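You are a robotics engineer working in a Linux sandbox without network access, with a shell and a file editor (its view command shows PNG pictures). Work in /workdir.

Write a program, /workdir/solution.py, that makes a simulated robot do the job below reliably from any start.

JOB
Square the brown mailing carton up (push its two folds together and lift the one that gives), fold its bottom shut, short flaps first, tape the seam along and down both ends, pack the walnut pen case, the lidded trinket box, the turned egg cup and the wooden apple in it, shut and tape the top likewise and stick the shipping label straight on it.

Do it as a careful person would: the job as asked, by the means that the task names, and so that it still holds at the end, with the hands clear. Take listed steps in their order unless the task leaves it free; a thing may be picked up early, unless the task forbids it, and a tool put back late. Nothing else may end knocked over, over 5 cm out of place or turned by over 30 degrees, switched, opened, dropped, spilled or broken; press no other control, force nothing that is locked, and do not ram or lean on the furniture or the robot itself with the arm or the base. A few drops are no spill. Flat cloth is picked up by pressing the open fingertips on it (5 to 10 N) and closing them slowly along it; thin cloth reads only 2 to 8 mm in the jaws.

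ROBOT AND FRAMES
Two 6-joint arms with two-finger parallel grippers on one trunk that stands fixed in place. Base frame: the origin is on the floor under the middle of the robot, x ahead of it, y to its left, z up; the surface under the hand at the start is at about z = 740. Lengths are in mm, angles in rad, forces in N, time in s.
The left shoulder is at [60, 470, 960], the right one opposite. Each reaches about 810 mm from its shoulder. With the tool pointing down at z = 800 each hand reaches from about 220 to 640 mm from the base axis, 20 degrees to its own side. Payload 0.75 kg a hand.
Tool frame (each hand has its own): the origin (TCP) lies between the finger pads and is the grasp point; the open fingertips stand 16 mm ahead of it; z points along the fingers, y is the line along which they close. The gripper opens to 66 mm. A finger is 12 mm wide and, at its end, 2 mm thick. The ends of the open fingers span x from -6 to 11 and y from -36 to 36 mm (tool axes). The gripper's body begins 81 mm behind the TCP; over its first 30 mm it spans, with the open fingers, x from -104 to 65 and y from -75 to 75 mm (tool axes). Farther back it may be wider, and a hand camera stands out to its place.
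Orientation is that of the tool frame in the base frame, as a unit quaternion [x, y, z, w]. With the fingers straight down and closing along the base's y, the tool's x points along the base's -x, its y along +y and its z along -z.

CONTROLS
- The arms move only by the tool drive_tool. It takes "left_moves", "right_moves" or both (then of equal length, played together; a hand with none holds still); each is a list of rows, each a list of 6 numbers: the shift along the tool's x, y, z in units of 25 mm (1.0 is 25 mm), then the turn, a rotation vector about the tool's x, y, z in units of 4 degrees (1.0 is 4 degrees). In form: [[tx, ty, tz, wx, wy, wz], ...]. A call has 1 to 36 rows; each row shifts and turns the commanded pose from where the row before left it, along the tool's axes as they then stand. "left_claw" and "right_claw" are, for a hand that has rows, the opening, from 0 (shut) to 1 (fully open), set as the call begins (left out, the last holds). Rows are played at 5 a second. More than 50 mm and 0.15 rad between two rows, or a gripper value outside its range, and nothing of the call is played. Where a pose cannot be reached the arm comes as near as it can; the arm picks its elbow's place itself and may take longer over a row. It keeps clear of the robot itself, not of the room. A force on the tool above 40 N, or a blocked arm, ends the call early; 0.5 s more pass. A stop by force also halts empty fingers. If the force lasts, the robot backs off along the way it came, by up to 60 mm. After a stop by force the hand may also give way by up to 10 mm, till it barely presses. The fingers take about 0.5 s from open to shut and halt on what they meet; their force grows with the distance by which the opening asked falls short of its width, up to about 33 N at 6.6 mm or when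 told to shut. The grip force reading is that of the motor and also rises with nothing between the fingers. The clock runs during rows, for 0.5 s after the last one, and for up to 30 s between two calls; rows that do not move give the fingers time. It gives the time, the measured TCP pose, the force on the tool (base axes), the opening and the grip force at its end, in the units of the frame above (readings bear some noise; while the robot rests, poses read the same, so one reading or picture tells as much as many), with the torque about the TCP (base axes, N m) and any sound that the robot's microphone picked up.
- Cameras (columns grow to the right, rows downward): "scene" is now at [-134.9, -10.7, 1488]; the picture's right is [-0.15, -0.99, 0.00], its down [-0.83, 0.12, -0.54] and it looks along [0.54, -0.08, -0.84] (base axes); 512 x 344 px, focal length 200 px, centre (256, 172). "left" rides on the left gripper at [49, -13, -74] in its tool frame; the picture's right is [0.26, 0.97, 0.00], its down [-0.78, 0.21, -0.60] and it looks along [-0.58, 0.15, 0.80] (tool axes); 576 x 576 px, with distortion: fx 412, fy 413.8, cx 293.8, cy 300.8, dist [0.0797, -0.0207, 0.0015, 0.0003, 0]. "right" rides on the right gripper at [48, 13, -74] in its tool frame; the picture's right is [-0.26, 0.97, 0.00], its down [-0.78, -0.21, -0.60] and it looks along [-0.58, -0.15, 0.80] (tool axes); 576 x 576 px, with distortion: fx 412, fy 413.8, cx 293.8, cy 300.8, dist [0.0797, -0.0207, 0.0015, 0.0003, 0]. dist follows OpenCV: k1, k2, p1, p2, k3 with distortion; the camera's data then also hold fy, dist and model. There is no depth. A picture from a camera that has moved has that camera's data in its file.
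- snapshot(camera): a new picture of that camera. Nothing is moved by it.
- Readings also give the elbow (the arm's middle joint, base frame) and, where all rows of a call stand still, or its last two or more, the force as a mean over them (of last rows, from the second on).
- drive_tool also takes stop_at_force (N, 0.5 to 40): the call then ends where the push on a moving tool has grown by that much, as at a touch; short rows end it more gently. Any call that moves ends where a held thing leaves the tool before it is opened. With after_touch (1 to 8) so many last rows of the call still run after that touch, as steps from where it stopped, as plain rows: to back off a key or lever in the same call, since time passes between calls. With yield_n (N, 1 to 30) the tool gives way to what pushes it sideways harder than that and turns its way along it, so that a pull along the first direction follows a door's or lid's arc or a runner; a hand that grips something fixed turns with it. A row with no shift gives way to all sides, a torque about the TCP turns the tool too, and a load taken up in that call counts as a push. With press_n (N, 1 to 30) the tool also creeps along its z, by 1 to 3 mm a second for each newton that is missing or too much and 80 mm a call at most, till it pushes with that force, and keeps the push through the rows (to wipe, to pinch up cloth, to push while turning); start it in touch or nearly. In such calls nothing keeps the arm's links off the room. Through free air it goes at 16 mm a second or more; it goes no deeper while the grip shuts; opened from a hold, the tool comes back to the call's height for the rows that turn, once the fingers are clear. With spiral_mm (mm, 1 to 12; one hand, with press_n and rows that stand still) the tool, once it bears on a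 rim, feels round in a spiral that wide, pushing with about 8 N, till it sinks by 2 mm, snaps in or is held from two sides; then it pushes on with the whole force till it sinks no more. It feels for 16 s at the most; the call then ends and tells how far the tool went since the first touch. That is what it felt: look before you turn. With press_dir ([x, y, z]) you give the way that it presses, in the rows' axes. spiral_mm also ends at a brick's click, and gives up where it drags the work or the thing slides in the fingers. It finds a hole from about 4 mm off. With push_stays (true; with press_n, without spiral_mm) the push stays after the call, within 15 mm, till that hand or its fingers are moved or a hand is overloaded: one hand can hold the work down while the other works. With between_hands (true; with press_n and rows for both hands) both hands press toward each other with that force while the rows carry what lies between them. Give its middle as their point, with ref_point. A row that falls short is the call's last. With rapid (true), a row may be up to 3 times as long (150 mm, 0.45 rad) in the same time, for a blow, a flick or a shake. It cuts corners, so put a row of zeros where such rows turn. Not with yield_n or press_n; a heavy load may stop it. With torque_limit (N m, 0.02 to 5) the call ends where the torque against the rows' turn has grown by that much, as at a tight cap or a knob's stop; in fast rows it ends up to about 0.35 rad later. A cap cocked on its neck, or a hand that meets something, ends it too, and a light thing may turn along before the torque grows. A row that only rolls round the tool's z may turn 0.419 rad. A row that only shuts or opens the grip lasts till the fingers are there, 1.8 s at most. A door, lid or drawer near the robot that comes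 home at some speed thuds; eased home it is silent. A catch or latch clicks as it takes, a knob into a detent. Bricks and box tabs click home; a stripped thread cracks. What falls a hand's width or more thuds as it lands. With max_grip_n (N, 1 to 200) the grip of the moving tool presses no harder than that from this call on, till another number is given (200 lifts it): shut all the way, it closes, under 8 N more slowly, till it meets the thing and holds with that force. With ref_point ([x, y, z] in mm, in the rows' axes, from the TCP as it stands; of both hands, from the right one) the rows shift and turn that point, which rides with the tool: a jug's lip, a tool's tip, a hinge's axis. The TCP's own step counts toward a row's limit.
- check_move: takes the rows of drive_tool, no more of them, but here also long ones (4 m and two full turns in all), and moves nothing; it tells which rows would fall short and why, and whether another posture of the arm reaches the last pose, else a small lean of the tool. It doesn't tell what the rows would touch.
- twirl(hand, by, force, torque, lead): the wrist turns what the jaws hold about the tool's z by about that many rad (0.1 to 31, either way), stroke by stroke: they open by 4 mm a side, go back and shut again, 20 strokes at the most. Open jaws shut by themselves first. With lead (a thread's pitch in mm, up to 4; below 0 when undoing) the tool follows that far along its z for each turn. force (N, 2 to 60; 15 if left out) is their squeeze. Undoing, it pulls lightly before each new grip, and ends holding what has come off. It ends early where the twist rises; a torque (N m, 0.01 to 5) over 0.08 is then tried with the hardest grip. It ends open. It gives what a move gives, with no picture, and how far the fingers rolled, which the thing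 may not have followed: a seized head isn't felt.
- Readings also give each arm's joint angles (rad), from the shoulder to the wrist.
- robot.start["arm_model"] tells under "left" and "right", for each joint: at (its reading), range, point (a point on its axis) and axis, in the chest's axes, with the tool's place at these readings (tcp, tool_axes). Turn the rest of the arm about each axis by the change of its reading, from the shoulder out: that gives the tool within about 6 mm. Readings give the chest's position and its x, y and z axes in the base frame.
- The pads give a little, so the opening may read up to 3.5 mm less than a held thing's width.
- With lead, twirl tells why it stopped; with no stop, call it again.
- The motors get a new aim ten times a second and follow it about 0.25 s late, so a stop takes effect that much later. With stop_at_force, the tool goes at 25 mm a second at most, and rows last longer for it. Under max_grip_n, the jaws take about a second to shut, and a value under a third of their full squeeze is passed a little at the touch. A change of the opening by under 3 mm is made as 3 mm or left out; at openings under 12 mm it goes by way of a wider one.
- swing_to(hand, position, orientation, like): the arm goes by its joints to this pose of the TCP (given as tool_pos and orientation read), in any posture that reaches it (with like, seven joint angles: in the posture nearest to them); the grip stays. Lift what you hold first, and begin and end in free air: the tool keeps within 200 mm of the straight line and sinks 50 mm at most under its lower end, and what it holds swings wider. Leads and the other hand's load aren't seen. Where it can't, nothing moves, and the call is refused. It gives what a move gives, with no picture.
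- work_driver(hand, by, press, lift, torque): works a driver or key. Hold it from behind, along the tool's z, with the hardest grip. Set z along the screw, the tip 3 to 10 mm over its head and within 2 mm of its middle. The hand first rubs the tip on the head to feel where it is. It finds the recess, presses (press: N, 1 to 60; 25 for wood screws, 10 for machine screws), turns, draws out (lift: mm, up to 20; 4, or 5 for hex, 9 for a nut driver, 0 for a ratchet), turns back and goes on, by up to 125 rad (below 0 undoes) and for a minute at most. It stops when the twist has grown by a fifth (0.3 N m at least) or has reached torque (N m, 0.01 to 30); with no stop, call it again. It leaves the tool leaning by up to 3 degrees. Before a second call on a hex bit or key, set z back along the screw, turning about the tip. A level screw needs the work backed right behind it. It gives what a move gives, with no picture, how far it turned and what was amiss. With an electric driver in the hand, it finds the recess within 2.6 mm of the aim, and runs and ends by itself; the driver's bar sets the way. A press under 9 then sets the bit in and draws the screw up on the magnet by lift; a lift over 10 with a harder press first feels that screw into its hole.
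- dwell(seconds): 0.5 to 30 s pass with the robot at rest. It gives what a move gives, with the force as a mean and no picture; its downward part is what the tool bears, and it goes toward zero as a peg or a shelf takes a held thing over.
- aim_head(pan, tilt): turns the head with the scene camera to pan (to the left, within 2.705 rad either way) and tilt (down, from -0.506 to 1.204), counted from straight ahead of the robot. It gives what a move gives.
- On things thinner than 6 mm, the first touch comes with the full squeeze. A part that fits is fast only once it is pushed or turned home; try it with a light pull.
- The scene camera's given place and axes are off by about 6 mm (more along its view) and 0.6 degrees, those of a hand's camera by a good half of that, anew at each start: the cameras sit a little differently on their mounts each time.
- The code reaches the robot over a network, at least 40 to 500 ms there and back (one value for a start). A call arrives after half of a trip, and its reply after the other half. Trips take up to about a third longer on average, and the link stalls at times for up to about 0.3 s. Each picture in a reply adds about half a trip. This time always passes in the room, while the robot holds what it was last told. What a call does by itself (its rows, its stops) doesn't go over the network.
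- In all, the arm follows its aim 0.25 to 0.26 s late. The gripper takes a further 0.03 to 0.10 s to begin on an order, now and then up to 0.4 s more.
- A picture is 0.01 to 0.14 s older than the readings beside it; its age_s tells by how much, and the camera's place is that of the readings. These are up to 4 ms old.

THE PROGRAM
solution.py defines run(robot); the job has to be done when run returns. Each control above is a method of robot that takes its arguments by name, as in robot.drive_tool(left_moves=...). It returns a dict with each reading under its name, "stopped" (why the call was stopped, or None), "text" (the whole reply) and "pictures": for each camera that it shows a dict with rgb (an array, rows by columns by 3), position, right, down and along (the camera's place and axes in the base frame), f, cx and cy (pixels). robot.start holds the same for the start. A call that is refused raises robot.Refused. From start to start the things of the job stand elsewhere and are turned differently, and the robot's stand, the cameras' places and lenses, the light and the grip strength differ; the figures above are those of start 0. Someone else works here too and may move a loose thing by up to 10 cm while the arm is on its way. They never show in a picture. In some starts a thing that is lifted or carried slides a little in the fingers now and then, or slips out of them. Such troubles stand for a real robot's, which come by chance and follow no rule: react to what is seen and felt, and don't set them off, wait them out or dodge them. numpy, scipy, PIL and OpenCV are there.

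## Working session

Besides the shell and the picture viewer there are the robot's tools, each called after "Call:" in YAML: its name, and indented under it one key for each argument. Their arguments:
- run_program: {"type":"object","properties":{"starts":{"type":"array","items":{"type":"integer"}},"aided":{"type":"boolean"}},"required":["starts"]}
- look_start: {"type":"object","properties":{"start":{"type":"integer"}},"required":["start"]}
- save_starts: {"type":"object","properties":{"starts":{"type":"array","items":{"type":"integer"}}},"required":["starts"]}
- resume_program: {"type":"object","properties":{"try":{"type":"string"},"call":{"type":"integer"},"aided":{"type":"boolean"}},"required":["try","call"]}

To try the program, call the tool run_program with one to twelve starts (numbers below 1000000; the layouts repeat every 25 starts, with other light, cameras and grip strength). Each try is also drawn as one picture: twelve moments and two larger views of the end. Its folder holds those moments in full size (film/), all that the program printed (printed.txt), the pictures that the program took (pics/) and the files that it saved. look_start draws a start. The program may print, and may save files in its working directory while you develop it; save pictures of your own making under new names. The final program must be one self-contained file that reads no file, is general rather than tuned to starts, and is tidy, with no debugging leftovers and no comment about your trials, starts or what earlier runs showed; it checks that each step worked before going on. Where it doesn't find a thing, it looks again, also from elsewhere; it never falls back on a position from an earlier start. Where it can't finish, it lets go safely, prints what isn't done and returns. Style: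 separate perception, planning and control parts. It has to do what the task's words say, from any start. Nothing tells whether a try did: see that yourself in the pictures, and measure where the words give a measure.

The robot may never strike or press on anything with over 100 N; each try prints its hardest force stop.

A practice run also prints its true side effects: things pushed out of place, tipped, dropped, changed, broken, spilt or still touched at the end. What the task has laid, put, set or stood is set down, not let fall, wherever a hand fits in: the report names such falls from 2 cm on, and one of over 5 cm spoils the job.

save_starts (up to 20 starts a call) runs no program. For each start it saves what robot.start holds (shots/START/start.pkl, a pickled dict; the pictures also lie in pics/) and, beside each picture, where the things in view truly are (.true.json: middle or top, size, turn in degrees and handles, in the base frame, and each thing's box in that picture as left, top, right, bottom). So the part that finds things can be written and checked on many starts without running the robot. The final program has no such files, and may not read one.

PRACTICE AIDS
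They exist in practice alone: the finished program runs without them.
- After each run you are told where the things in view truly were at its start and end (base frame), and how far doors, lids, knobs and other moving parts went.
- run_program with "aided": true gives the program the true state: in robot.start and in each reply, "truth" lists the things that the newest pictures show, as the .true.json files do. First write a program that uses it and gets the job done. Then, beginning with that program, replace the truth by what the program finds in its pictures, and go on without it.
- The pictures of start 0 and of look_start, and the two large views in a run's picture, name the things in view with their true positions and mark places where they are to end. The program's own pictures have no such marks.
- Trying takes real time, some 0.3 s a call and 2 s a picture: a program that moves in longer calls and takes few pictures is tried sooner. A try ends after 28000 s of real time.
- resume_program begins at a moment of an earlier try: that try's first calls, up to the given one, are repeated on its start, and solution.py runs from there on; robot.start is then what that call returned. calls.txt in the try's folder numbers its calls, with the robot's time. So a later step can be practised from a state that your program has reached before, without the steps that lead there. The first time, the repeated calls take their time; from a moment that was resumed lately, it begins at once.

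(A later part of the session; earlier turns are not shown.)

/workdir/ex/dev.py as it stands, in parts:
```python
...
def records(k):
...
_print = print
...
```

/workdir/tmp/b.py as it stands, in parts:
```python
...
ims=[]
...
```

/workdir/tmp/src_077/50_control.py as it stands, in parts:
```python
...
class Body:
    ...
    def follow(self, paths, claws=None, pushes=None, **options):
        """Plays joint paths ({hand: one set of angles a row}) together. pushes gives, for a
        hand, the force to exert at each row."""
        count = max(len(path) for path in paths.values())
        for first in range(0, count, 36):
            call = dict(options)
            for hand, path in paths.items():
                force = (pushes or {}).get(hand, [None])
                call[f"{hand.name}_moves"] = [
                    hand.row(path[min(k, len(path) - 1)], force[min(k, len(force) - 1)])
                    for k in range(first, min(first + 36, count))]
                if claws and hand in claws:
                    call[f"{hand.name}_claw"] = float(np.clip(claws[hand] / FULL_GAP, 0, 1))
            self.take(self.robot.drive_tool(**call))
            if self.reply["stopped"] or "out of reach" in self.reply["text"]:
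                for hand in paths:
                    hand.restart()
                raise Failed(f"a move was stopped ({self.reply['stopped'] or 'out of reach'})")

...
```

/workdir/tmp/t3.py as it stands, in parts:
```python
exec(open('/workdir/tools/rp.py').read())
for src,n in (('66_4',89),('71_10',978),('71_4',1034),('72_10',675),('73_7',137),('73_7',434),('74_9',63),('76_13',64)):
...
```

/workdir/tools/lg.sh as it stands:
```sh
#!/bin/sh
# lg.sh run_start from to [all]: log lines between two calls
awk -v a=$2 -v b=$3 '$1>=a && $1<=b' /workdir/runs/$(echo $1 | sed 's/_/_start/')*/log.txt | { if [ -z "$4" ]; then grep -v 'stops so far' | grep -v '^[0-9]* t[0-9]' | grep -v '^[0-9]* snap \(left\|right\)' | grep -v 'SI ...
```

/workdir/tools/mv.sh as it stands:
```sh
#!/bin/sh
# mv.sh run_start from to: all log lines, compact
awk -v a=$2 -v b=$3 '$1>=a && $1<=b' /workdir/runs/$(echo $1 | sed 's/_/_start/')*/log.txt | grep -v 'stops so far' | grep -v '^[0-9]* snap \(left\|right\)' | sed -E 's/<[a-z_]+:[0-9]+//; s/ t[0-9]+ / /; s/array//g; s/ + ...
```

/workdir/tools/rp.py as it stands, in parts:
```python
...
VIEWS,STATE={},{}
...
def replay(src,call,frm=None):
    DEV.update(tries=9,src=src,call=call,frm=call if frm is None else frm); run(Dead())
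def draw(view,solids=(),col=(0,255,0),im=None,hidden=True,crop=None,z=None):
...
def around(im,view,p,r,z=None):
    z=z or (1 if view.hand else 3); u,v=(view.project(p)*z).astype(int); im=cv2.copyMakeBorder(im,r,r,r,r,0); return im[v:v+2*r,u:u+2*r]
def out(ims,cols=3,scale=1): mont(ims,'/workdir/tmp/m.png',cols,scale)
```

```bash
cd /workdir && cat > tmp/t4.py <<'EOF'
os_=__import__('os'); os_.environ['OLD']='77_40'
exec(open('/workdir/tools/rp.py').read())
replay('77_40',905,frm=780); R=records('77_40'); ims=[]
for k in (805,806,839,840,893):
    if k not in VIEWS: _print('no',k); continue
    v=VIEWS[k]; T=[t for t in R[k][2].get('truth') or [] if 'gun' in t['name']]; _print(k,v.hand,[(t['centre'],t['yaw'],t['tilt']) for t in T])
    im=draw(v,hidden=False); ims.append(im if v.hand else around(im,v,np.array([520,-300,850]),288))
out(ims,3,.7)
_print([ (k,R[k][0]) for k in range(788,808) if R[k][0]!='drive_tool'])
EOF
python3 tmp/t4.py 2>&1 | grep -v '^Trouble\|^failed\|^ended'; W=150 tools/mv.sh 077_40 790 808; W=150 tools/mv.sh 077_40 831 846;  W=170 tools/lg.sh 077_40 891 905 'SIGHT'
```

```text
805 None [([537.0, -254.0, 915.0], 127.0, 91)]
806 left [([537.0, -254.0, 915.0], 127.0, 91)]
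839 None [([449.0, -409.0, 862.0], 120.0, 113)]
840 left [([449.0, -409.0, 862.0], 120.0, 113)]
893 None [([370.0, -495.0, 767.0], -174.0, 176)]
[(788, 'snapshot'), (789, 'snapshot'), (792, 'snapshot'), (796, 'snapshot'), (802, 'swing_to'), (804, 'snapshot'), (805, 'snapshot'), (806, 'snapshot')]
791 begin:2083| r [443 -470 876] lag [1 -0 2] F [0 0 1] gap 50
792 SIGHT tape gun right True [484 -448] 12 err [-4 -0] 0 age 0 0s
792 WAY take the tape gun room 30 cost 0 right
793 begin:2083| r [442 -472 875] lag [2 -1 3] F [-2 0 1] gap 50
794 settle:1996| r [444 -473 878] lag [0 -0 0] F [-4 0 0] gap 50
795 close_in:2208| r [444 -474 813] lag [0 0 0] F [1 0 0] gap 50
796 SIGHT tape gun right True [484 -448] 12 err [-4 -1] -0 age 0 0s
797 arrive:2002| r [444 -474 768] lag [1 1 1] F [0 0 1] gap 50
798 settle:1996| r [445 -473 768] lag [-0 -0 0] F [1 0 -3] gap 50
799 claw:2008| r [445 -473 768] lag [-0 -0 0] F [3 0 0] gap 21
800 take_gun:2319| r [479 -513 904] lag [0 -0 3] F [0 0 -6] gap 21
800 WAY tape the seam room 17 cost 36 right
801 begin:2083| r [649 -431 1075] lag [-0 0 6] F [6 0 -4] gap 21
803 begin:2083| r [533 -248 962] lag [-0 0 0] F [0 1 -3] gap 21
804 snap scene btf=90 bw=90 ftf=90 ltf=90 lw=90 rtf=90
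804 TRACK __init__:2752 [382 -73 792] yaw -49 lean 90 [90 90 90 90] err [2 0 0] spread 1 yaw -0 0s
805 snap scene btf=90 bw=90 ftf=90 ltf=90 lw=90 rtf=90
806 HELD (([0, 0 , -2]), ([-0 , -2, 0])) 0s
806 WAY tape the seam room 19 cost 36 right
807 up_far_wall:2804| l [331 -20 860] lag [-0 0 1] F [2 -1 16] push [-0 -0 -16] gap 34
808 TEXT heard: rip
808 roll:2793| r [480 -182 800] lag [-13 9 0] F [-2 -3 -1] push [0 0 0] gap 22
831 release:2347| r [462 -162 1037] lag [-1 3 6] F [3 0 -5] gap 23
831 WAY take the tape gun room 27 cost 0 right
832 TEXT heard: snap
832 lay_gun:2327| r [623 -329 1065] lag [1 1 1] F [-3 -1 -5] gap 22
834 lay_gun:2327| r [477 -509 907] lag [0 1 -0] F [-2 2 -2] gap 21
835 settle:1996| r [476 -508 905] lag [1 0 0] F [-2 2 -1] gap 22
836 settle:1996| r [477 -507 906] lag [-0 -0 -0] F [-5 2 -3] gap 21
837 settle:1996| r [478 -507 907] lag [-1 -0 -1] F [-5 2 -2] gap 21
838 settle:1996| r [478 -507 906] lag [-0 -0 -0] F [1 0 1] gap 21
839 snap scene btf=90 bw=90 ftf=90 ltf=90 lw=90 rbf=90 rtf=90 rw=90
840 HELD None 0s
841 lay_gun:2331| r [452 -472 797] lag [-0 0 -1] F [3 0 -3] gap 21
842 lay_gun:2333| r [456 -469 784] lag [-11 -1 -19] F [-4 1 24] gap 21
843 lay_gun:2335| r [456 -469 783] lag [-11 -1 -19] F [-3 1 24] gap 21
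844 claw:2008| r [449 -470 774] lag [-4 -0 -9] F [1 1 1] gap 49
845 lay_gun:2337| r [439 -472 875] lag [0 0 -1] F [0 1 -3] gap 49
892 SIGHT tape gun None False [ 486.3 -445.8] 11 0.1s
893 SIGHT tape gun None False [ 486.3 -445.8] 11 0.2s
896 SIGHT tape gun right False [ 486.3 -445.8] 11 0.2s
898 SIGHT tape gun right False [ 486.3 -445.8] 11 0.3s
900 SIGHT tape gun right False [ 486.3 -445.8] 11 0.3s
902 SIGHT tape gun right False [ 486.3 -445.8] 11 0.3s
904 SIGHT tape gun right False [ 486.3 -445.8] 11 0.3s
```

View /workdir/tmp/m.png

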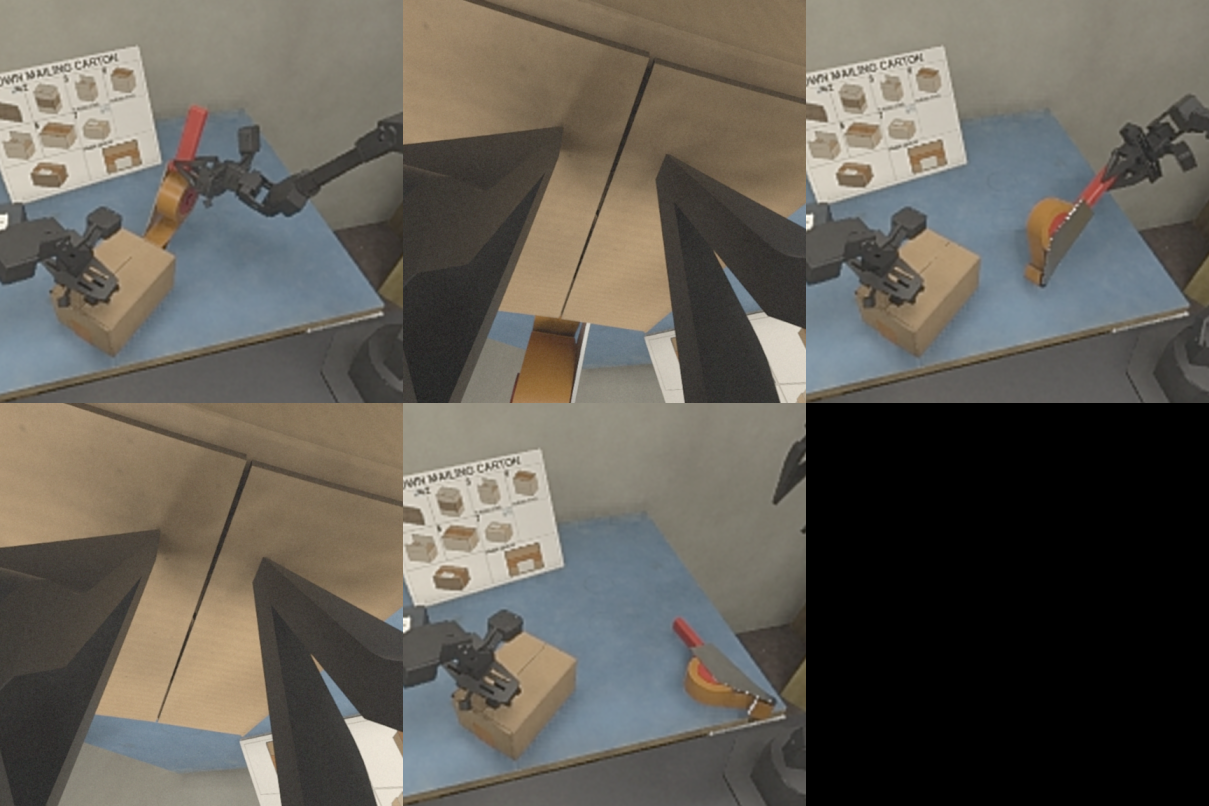

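```bash
cd /workdir && wc -l src/* && ls tools ex
```

```text
   117 src/10_geometry.py
   110 src/20_arm.py
   176 src/25_things.py
   209 src/30_camera.py
   116 src/32_calibration.py
   179 src/34_finding.py
    94 src/40_paths.py
   180 src/42_routes.py
   185 src/44_poses.py
   413 src/46_planner.py
   262 src/50_control.py
   200 src/60_cell.py
   213 src/62_handling.py
   282 src/64_carton.py
   248 src/66_taping.py
   118 src/70_job.py
  3102 total
ex:
dev.py
dev_old.py
e1.py
e10.py
e11.py
e12.py
e13.py
e14.py
e15.py
e16.py
e17.py
e18.py
e19.py
e2.py
e20.py
e21.py
e22.py
e23.py
e24.py
e25.py
e3.py
e4.py
e5.py
e6.py
e7.py
e8.py
e9.py
kin.py
lib0.py
vis.py
x1.py
x2.py
x3.py

tools:
build.sh
ed.py
go.sh
guns.py
last.sh
lay.py
lg.sh
mock.py
mock_more.py
mock_more2.py
mockall.sh
mont.py
mv.sh
off.py
pure.py
roll.py
rp.py
sent.py
slots.py
snaps.py
tc.py
tp.py
tv.py
views.py
vm.py
why.py
```

```bash
cd /workdir && cat src/60_cell.py src/62_handling.py
```

```text
# ======================================================================================
# The job: keeping track of the scene and getting about in it
# ======================================================================================


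class Cell:
    """The robot, and what it knows of the table and the things on it."""

    def __init__(self, robot):
        self.body = Body(robot)
        self.eyes = Eyes(self.body)
        self.left, self.right = self.body.left, self.body.right
        self.fixtures, self.table, self.gun_home = STAND + [UNSEEN], None, None
        self.things, self.packed = {}, {}        # poses on the table, and in the carton's frame
        self.carton = self.label = None          # label: its pose once it is on the carton

    def planner(self, without=()):
        return Planner(self.left.arm, self.right.arm, self.fixtures + blocks_of(self.things, without))

    def carton_blocks(self, carton=None):
        """The carton's blocks, and those of what is in it."""
        carton = carton or self.carton
        if carton is None:
            return []
        return carton.blocks() + [part.placed(carton.pose) for part in blocks_of(self.packed)]

    # ---- getting about

    def other(self, hand):
        return self.left if hand is self.right else self.right

    def go(self, hand, q, gap=None):
        """Takes a hand to joint angles q, clear of everything, and opens it to gap."""
        room = Room([TABLE_TOP] + self.fixtures + blocks_of(self.things) + self.carton_blocks(),
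                    self.other(hand).balls(self.other(hand).carried))
        balls = hand_balls(hand.gap if gap is None else gap, hand.carried)
        self.body.travel(hand, plan_route(hand.arm, balls, hand.q, q, room, hand.held), gap=gap)

    def begin(self, way):
        """Takes a hand to the start of its way, and returns that hand."""
        hand = self.body.hands[way.arm.name]
        self.go(hand, way.start, None if hand.held else way.gap)
        self.body.settle(hand, within=3)
        return hand

    def alone(self, way):
        """As begin, with the other hand out of the way."""
        self.park(self.other(self.body.hands[way.arm.name]))
        return self.begin(way)

    def free_hands(self):
        return [hand for hand in (self.left, self.right) if not hand.held and not hand.push.any()]

    def parked(self):
        return [hand for hand in (self.left, self.right) if np.abs(hand.q - PARKED[hand.name]).max() < 0.2]

    def park(self, *hands):
        """Takes the given hands, or both, out of the way, unless they hold or press something."""
        for hand in hands or (self.left, self.right):
            if hand in self.free_hands() and hand not in self.parked():
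                self.go(hand, PARKED[hand.name])
                if hand.gap < 45:
                    self.body.claw(FULL_GAP, hand)

    # ---- seeing

    def calibrate(self):
        """Finds the flat carton and measures the cameras and the arms against it."""
        body, eyes, arms = self.body, self.eyes, {name: hand.arm for name, hand in self.body.hands.items()}
        body.follow({hand: joint_path(hand.arm, [hand.q, PARKED[name]]) for name, hand in body.hands.items()},
                    dict.fromkeys(body.hands.values(), FULL_GAP))
        for pan, tilt in ((-0.25, 0.9), (-0.6, 0.9), (0.2, 0.9)):
            body.aim_head(pan, tilt)
            flat = find_on_table(eyes.view(), {"card": list(FLAT_BOXES)}, np.pi, facing=-SQUARE)
            if flat:
                break
        else:
            raise Failed("the flat carton isn't to be seen")
        outlines, fingertips = [], []
        for name, hand in body.hands.items():
            views, hand.arm.errors = [], np.zeros(12)
            for q in in_turn(hand.q, calibration_postures(hand.arm, flat(FLAT_MIDDLE))):
                self.go(hand, q)
                views.append(eyes.view(hand))
            self.park(hand)
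            eyes.gains[name] = colour_gains(views, flat)
            for view in views:
                view.balance(eyes.gains[name])
            outlines += filter(None, [lock_on(view, flat(FLAT_BOXES)) for view in views])
            fingertips.append(Fingertips(views))
        if min(sum(outline.view.hand == name for outline in outlines) for name in HANDS) < 4:
            raise Failed("the hands' cameras don't show the flat carton well")
        flat, misses = calibrate(arms, outlines, fingertips, flat)
        if max(misses[:len(outlines)]) > 2.5:
            raise Failed("the pictures of the flat carton don't agree")
        body.aim_head(-0.25, 0.9)
        eyes.head_error = Pose()
        head = eyes.view()
        eyes.gains["scene"] = colour_gains([head], flat)
        head.balance(eyes.gains["scene"])
        eyes.head_error = head_error(head, flat)
        self.carton, self.table = lying_carton(flat, FLAT_LEAN), find_table(head)

    def solids(self, without=()):
        """What may hide a thing or be taken for it: the carton and the other things."""
        carton = [] if self.carton is None or "carton" in without else list(self.carton.boxes())
        held = {hand.held[0]: hand.pose @ hand.held[1] for hand in (self.left, self.right) if hand.held}
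        return carton + [points for name, pose in {**self.things, **held}.items() if name not in without
                         for solids in placed_looks(THINGS[name].looks, pose).values() for points in solids]

    def sight(self, name, view, anywhere=False):
        """Notes where the view shows a thing, near its known place or anywhere. False if nowhere."""
        thing = THINGS[name]
        pose = find_on_table(view, thing.looks, thing.symmetry, None if anywhere else self.things[name],
                             self.solids([name]))
        if pose:
            self.things[name] = pose
        return bool(pose)

    def look_at(self, hands, target, distance, directions):
        """A view of target from the camera of one of the hands, or None if none gets there."""
        way = self.planner().viewing([hand.arm for hand in hands], target, distance, directions, self.carton_blocks())
        return way and self.eyes.view(self.alone(way))

    def seek(self, names):
        """Finds things with the head's camera, and failing that with those of the hands."""
        head = self.eyes.view()
        missing = [name for name in list(names) if not (name in self.things and self.sight(name, head))]
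        if missing:
            self.park()
            head = self.eyes.view()
            missing = [name for name in missing if not self.sight(name, head, True)]
        known = [self.things[name].p + step for name in missing if name in self.things
                 for step in 90 * np.array([0 * X, Y, -Y, -X, X])]
        for spot in known + [on_table(x, y).p for x in (600, 440, 300) for y in (100, -80, -260, -440, -620)]:
            if missing and cv2.pointPolygonTest(self.table, tuple(spot[:2]), True) > -60:
                directions = [Z + 0.3 * unit((spot - self.carton.pose.p) * [1, 1, 0]), Z, Z - 0.4 * X, Z - X]
                view = self.look_at(self.free_hands(), spot, 380, directions)
                missing = [name for name in missing if not (view and self.sight(name, view, True))]
        if missing:
            raise Failed(f"the {missing[0]} isn't to be seen")

    def approach(self, name, plan):
        """Takes a hand to the start of the first of the ways that plan() gives for a thing, and
        plans anew by what its camera shows there, or on the way. Returns the hand and the ways, or None."""
        sure = False
        for _ in range(5):
            ways = plan()
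            if not ways:
                return None
            first, before = ways[0], self.things[name]
            if not (sure or faces(first, before(THINGS[name].skin))):
                directions = [Z + k * unit(first.arm.shoulder - before.p) for k in (0.5, 1, 2, 4)]
                first = self.planner().viewing([first.arm], before.p, 270, directions, self.carton_blocks()) or first
            hand = self.alone(first)
            if sure:
                return hand, ways
            sure = self.sight(name, self.eyes.view(hand)) and self.things[name].apart(before)[0] < 18
            if not sure:
                self.park(hand)
                self.seek([name])
        raise Failed(f"the {name} isn't where it seems to be")

    def close_in(self, hand, name, pose, near):
        """Brings a hand's fingers round a thing. From near before it, it looks whether that is still there."""
        before = self.things[name]
        self.body.move({hand: pose.backed(near)})
        self.body.settle(hand)
        view = self.eyes.view(hand)
        if (np.any(np.array(self.things[name].apart(before)) > [7, 7 * DEG]) if self.sight(name, view)
                else is_gone(view, placed_looks(THINGS[name].looks, before))):
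            raise Failed(f"the {name} has been moved")
        self.things[name] = before
        self.body.arrive(hand, pose, 45)

    def has_slid(self, hand, by):
        """Whether what a hand holds is seen to have shifted by that much anywhere; that is noted."""
        name, before = hand.held
        views = [self.eyes.view(each) for each in (None, self.other(hand))]
        now = fit_held(views, THINGS[name].looks, hand.pose, before, self.solids([name])) or before
        slid = np.abs(now(THINGS[name].skin) - before(THINGS[name].skin)).max() > by
        if slid:
            hand.held = name, now
        return slid

    def track(self, *hands, flaps=(), slack=16.0, shapes=()):
        """Notes where the head, the parked hands and the given ones see the carton, and the angles of the given
        flaps. It is looked for within slack of where it should be, then farther off and in other shapes."""
        views = [self.eyes.view(hand) for hand in (None, *hands, *self.parked())]
        others = self.solids(["carton"])
        carton = fit_carton(views, self.carton, others, flaps, slack)
        if carton is None:
            guess = find_carton(views[0], [self.carton, *shapes], others)
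            carton = guess and fit_carton(views, guess, others, flaps, slack)
        if carton is None:
            raise Failed("the carton isn't as it should be")
        self.carton = carton
        return carton


# ======================================================================================
# The job: handling the loose things
# ======================================================================================


def grip_on(cell, hand, name, pose):
    """Shuts a hand on a thing that stands at pose, and checks by the fingers' gap that it has it."""
    cell.body.claw(0, hand)
    if not -7 < hand.gap - THINGS[name].width < 4:
        raise Failed(f"the fingers missed the {name}")
    hand.held = (name, hand.aim.inverse() @ pose)
    del cell.things[name]


def let_go(cell, hand, gap, pose):
    """Opens a hand, which leaves the thing that it held at pose."""
    name = hand.held[0]
    if hand.gap < THINGS[name].width - 12:
        raise Failed(f"the {name} has slipped out")
    cell.body.claw(gap, hand)
    hand.held = hand.load = None
    cell.things[name] = pose


def item_ways(cell, name, goals, tilts, rise=20, without=()):
    carton = cell.carton
    if carton.flaps[0, 0] < -45 * DEG:    # spread flaps give way
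        carton = carton.folded(1.2 * SPREAD)
    return cell.planner([name, *without]).moving(THINGS[name], cell.things[name], goals,
                                                 cell.carton_blocks(carton), tilts, rise)


def move_item(cell, name, goals, tilts, rise=20):
    """Sets an item at the best of goals(), which gives (cost, pose) pairs, and returns its pose
    there. None if no hand can do that."""
    body, ready = cell.body, cell.approach(name, lambda: item_ways(cell, name, goals(), tilts, rise))
    if not ready:
        return None
    hand, (take, put) = ready
    cell.close_in(hand, name, take[1], 45)
    grip_on(cell, hand, name, take.detail)
    body.move({hand: take[2]}, 80)
    put_down(cell, put)
    return put.detail


def put_down(cell, way):
    body, hand = cell.body, cell.begin(way)
    body.move({hand: way[1]}, 80)
    body.settle(hand)
    body.move({hand: way[2].shifted(0.5 * Z)}, 30)
    let_go(cell, hand, way.gap, way.detail)
    body.move({hand: way[3]}, 80)


def rake(cell, name):
    """Swings an item that is too far to be gripped nearer."""
    body = cell.body
    ready = cell.approach(name, lambda: cell.planner([name]).raking(THINGS[name], cell.things[name], cell.carton_blocks()))
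    if not ready:
        return
    hand, (way,) = ready
    body.move({hand: way[1]}, 50)
    body.settle(hand)
    body.trace({hand: way[2:-1]}, 14, (6, 8))
    cell.things[name] = way.detail[-1]
    body.move({hand: way[-1]}, 60, pushes={hand: 0 * Z})


def take_gun(cell):
    """Lifts the tape gun with the right hand, and returns the pose in which it lay."""
    body, hand = cell.body, cell.right
    _, (way,) = cell.approach("tape gun", lambda: [cell.planner(["tape gun"]).taking_gun(cell.things["tape gun"])])
    pose = cell.things["tape gun"]
    cell.close_in(hand, "tape gun", way[1], 45)
    grip_on(cell, hand, "tape gun", way.detail)
    hand.load = (5.0, hand.held[1]([25, 0, 29]))
    body.move({hand: way[2:]}, 60)
    return pose


def lay_gun(cell, pose):
    body, hand = cell.body, cell.right
    for look in (True, False):
        way = cell.planner().taking_gun(pose, hand.held[1].inverse())
        cell.go(hand, hand.arm.joints(way[-1], way.start))
        body.settle(hand)
        if not (look and cell.has_slid(hand, 8)):
            break
    body.move({hand: way[-2:1:-1]}, 60)
    hand.load = (2.0, hand.load[1])
    body.move({hand: way[1]}, 40)
    hand.load = None
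    body.press({hand: 0 * Z}, 2)
    let_go(cell, hand, way.gap, way.detail)
    body.move({hand: way[0]})


def release(cell, hand):
    """Frees a hand from whatever it was doing: it sets down what it holds, opens and draws back.
    Only the label, which can't be put back, is kept."""
    body = cell.body
    hand.point = np.zeros(3)
    if hand in cell.parked():
        return
    body.press({hand: 0 * Z}, 2)
    if hand.held and hand.gap < THINGS[hand.held[0]].width - 12:
        name, held = hand.held
        cell.things[name] = on_table(*(hand.pose @ held).p[:2], (hand.pose @ held).yaw)
        hand.held = hand.load = None
    if not hand.held:
        body.claw(max(hand.gap, 24) if hand.gap > 0.5 else 0, hand)
    if not hand.held or hand.held[0] == "peeled label":
        body.move({hand: hand.retreat(60, 25)}, 60)
    elif hand.held[0] == "tape gun":
        lay_gun(cell, cell.gun_home)
    else:
        name, held = hand.held
        spots = spots_for(cell, name, now=hand.aim @ held)
        way = cell.planner().putting(hand.arm, THINGS[name], held.inverse(), spots, cell.carton_blocks())
        if not way:
            raise Failed(f"there is no place to set the {name} down")
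        put_down(cell, way)


def gun_room(cell):
    """The room that it takes to lift the gun where it lies."""
    way = cell.planner(["tape gun", *ITEMS]).taking_gun(cell.things["tape gun"])
    return swept_room([way], [part for pose in way[1:] for part in GUN.blocks_at(pose @ GUN_GRIP.inverse())])


def spots_for(cell, name, keep_free=None, count=400, now=None):
    """Free places for a thing that stands on the table, or else is at the pose now."""
    rooms = [Room(blocks_of(cell.things, [name]) + cell.carton_blocks() + cell.fixtures), keep_free,
             name in ITEMS and gun_room(cell)]
    return free_spots(name, now or cell.things[name], cell.table, list(filter(None, rooms)), count)


def good_spots(cell, name, keep_free):
    """The free places from which an item can be packed later on."""
    planner = cell.planner(ITEMS)
    return [(cost, spot) for cost, spot in spots_for(cell, name, keep_free, 30) if planner.packs_from(name, spot, 0)]


def put_aside(cell, name, keep_free):
    """Moves a thing out of the room that is to be kept free. False if that can't be done now."""
    if name in ITEMS:
        return any(move_item(cell, name, lambda: spots(cell, name, keep_free), ALL_GRIPS) for spots in (good_spots, spots_for))
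    for _, spot in spots_for(cell, name, keep_free):
        try:
            cell.planner([name]).taking_gun(spot)
        except Failed:
            continue
        take_gun(cell)
        lay_gun(cell, spot)
        return True
    return False


def clear(cell, keep_free, names):
    """Puts the named things aside, and with them the items that hem them in."""
    names = sorted(names, key=lambda name: -np.ptp(THINGS[name].skin[:, 0]))    # the big ones first
    hemming = [name for name in ITEMS if name in cell.things and name not in names
               and any(cell.things[name].apart(cell.things[other])[0] < 120 for other in names)]
    while names:
        moved = next((name for name in names + hemming if put_aside(cell, name, keep_free)), None)
        if moved is None:
            raise Failed(f"there is no way to put the {names[0]} aside")
        (names if moved in names else hemming).remove(moved)


def fetch(cell, name, goals, tilts, rise=20):
    """As move_item, but if need be the item is first brought to a handier place, and other items
    are cleared out of its way."""
    thing, shoulder = THINGS[name], cell.right.arm.shoulder

    def handier():
        now = cell.things[name].p
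        return [(cost, spot) for cost, spot in spots_for(cell, name) if np.linalg.norm(spot.p - now) > 30
                and np.linalg.norm(spot.p - shoulder) < max(np.linalg.norm(now - shoulder) - 25, 560)]

    for _ in range(6):
        cell.park()
        cell.track()
        cell.seek([each for each in ITEMS if each in cell.things])
        pose = move_item(cell, name, goals, tilts, rise)
        if pose:
            return pose
        if move_item(cell, name, handier, ALL_GRIPS):
            continue
        ways, passed = item_ways(cell, name, handier(), ALL_GRIPS, without=ITEMS), [cell.things[name]]
        if not ways and thing.symmetry:
            ways = cell.planner(ITEMS).raking(thing, cell.things[name], cell.carton_blocks())
            passed = ways and ways[0].detail
        if not ways:
            return None
        keep_free = swept_room(ways[:1], [part for each in passed for part in thing.blocks_at(each)])
        others = [each for each in ITEMS if each in cell.things and each != name
                  and intrudes(keep_free, each, cell.things[each])]
        if others:
            clear(cell, keep_free, others)
        elif thing.symmetry:
            rake(cell, name)
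    return None


def pack(cell, name):
    """Puts an item in its place in the carton."""
    if not fetch(cell, name, lambda: slot(cell.carton, name), UPRIGHT_GRIPS, 100):
        raise Failed(f"the {name} can't be brought to the carton")
    cell.packed[name] = cell.carton.pose.inverse() @ cell.things.pop(name)
```

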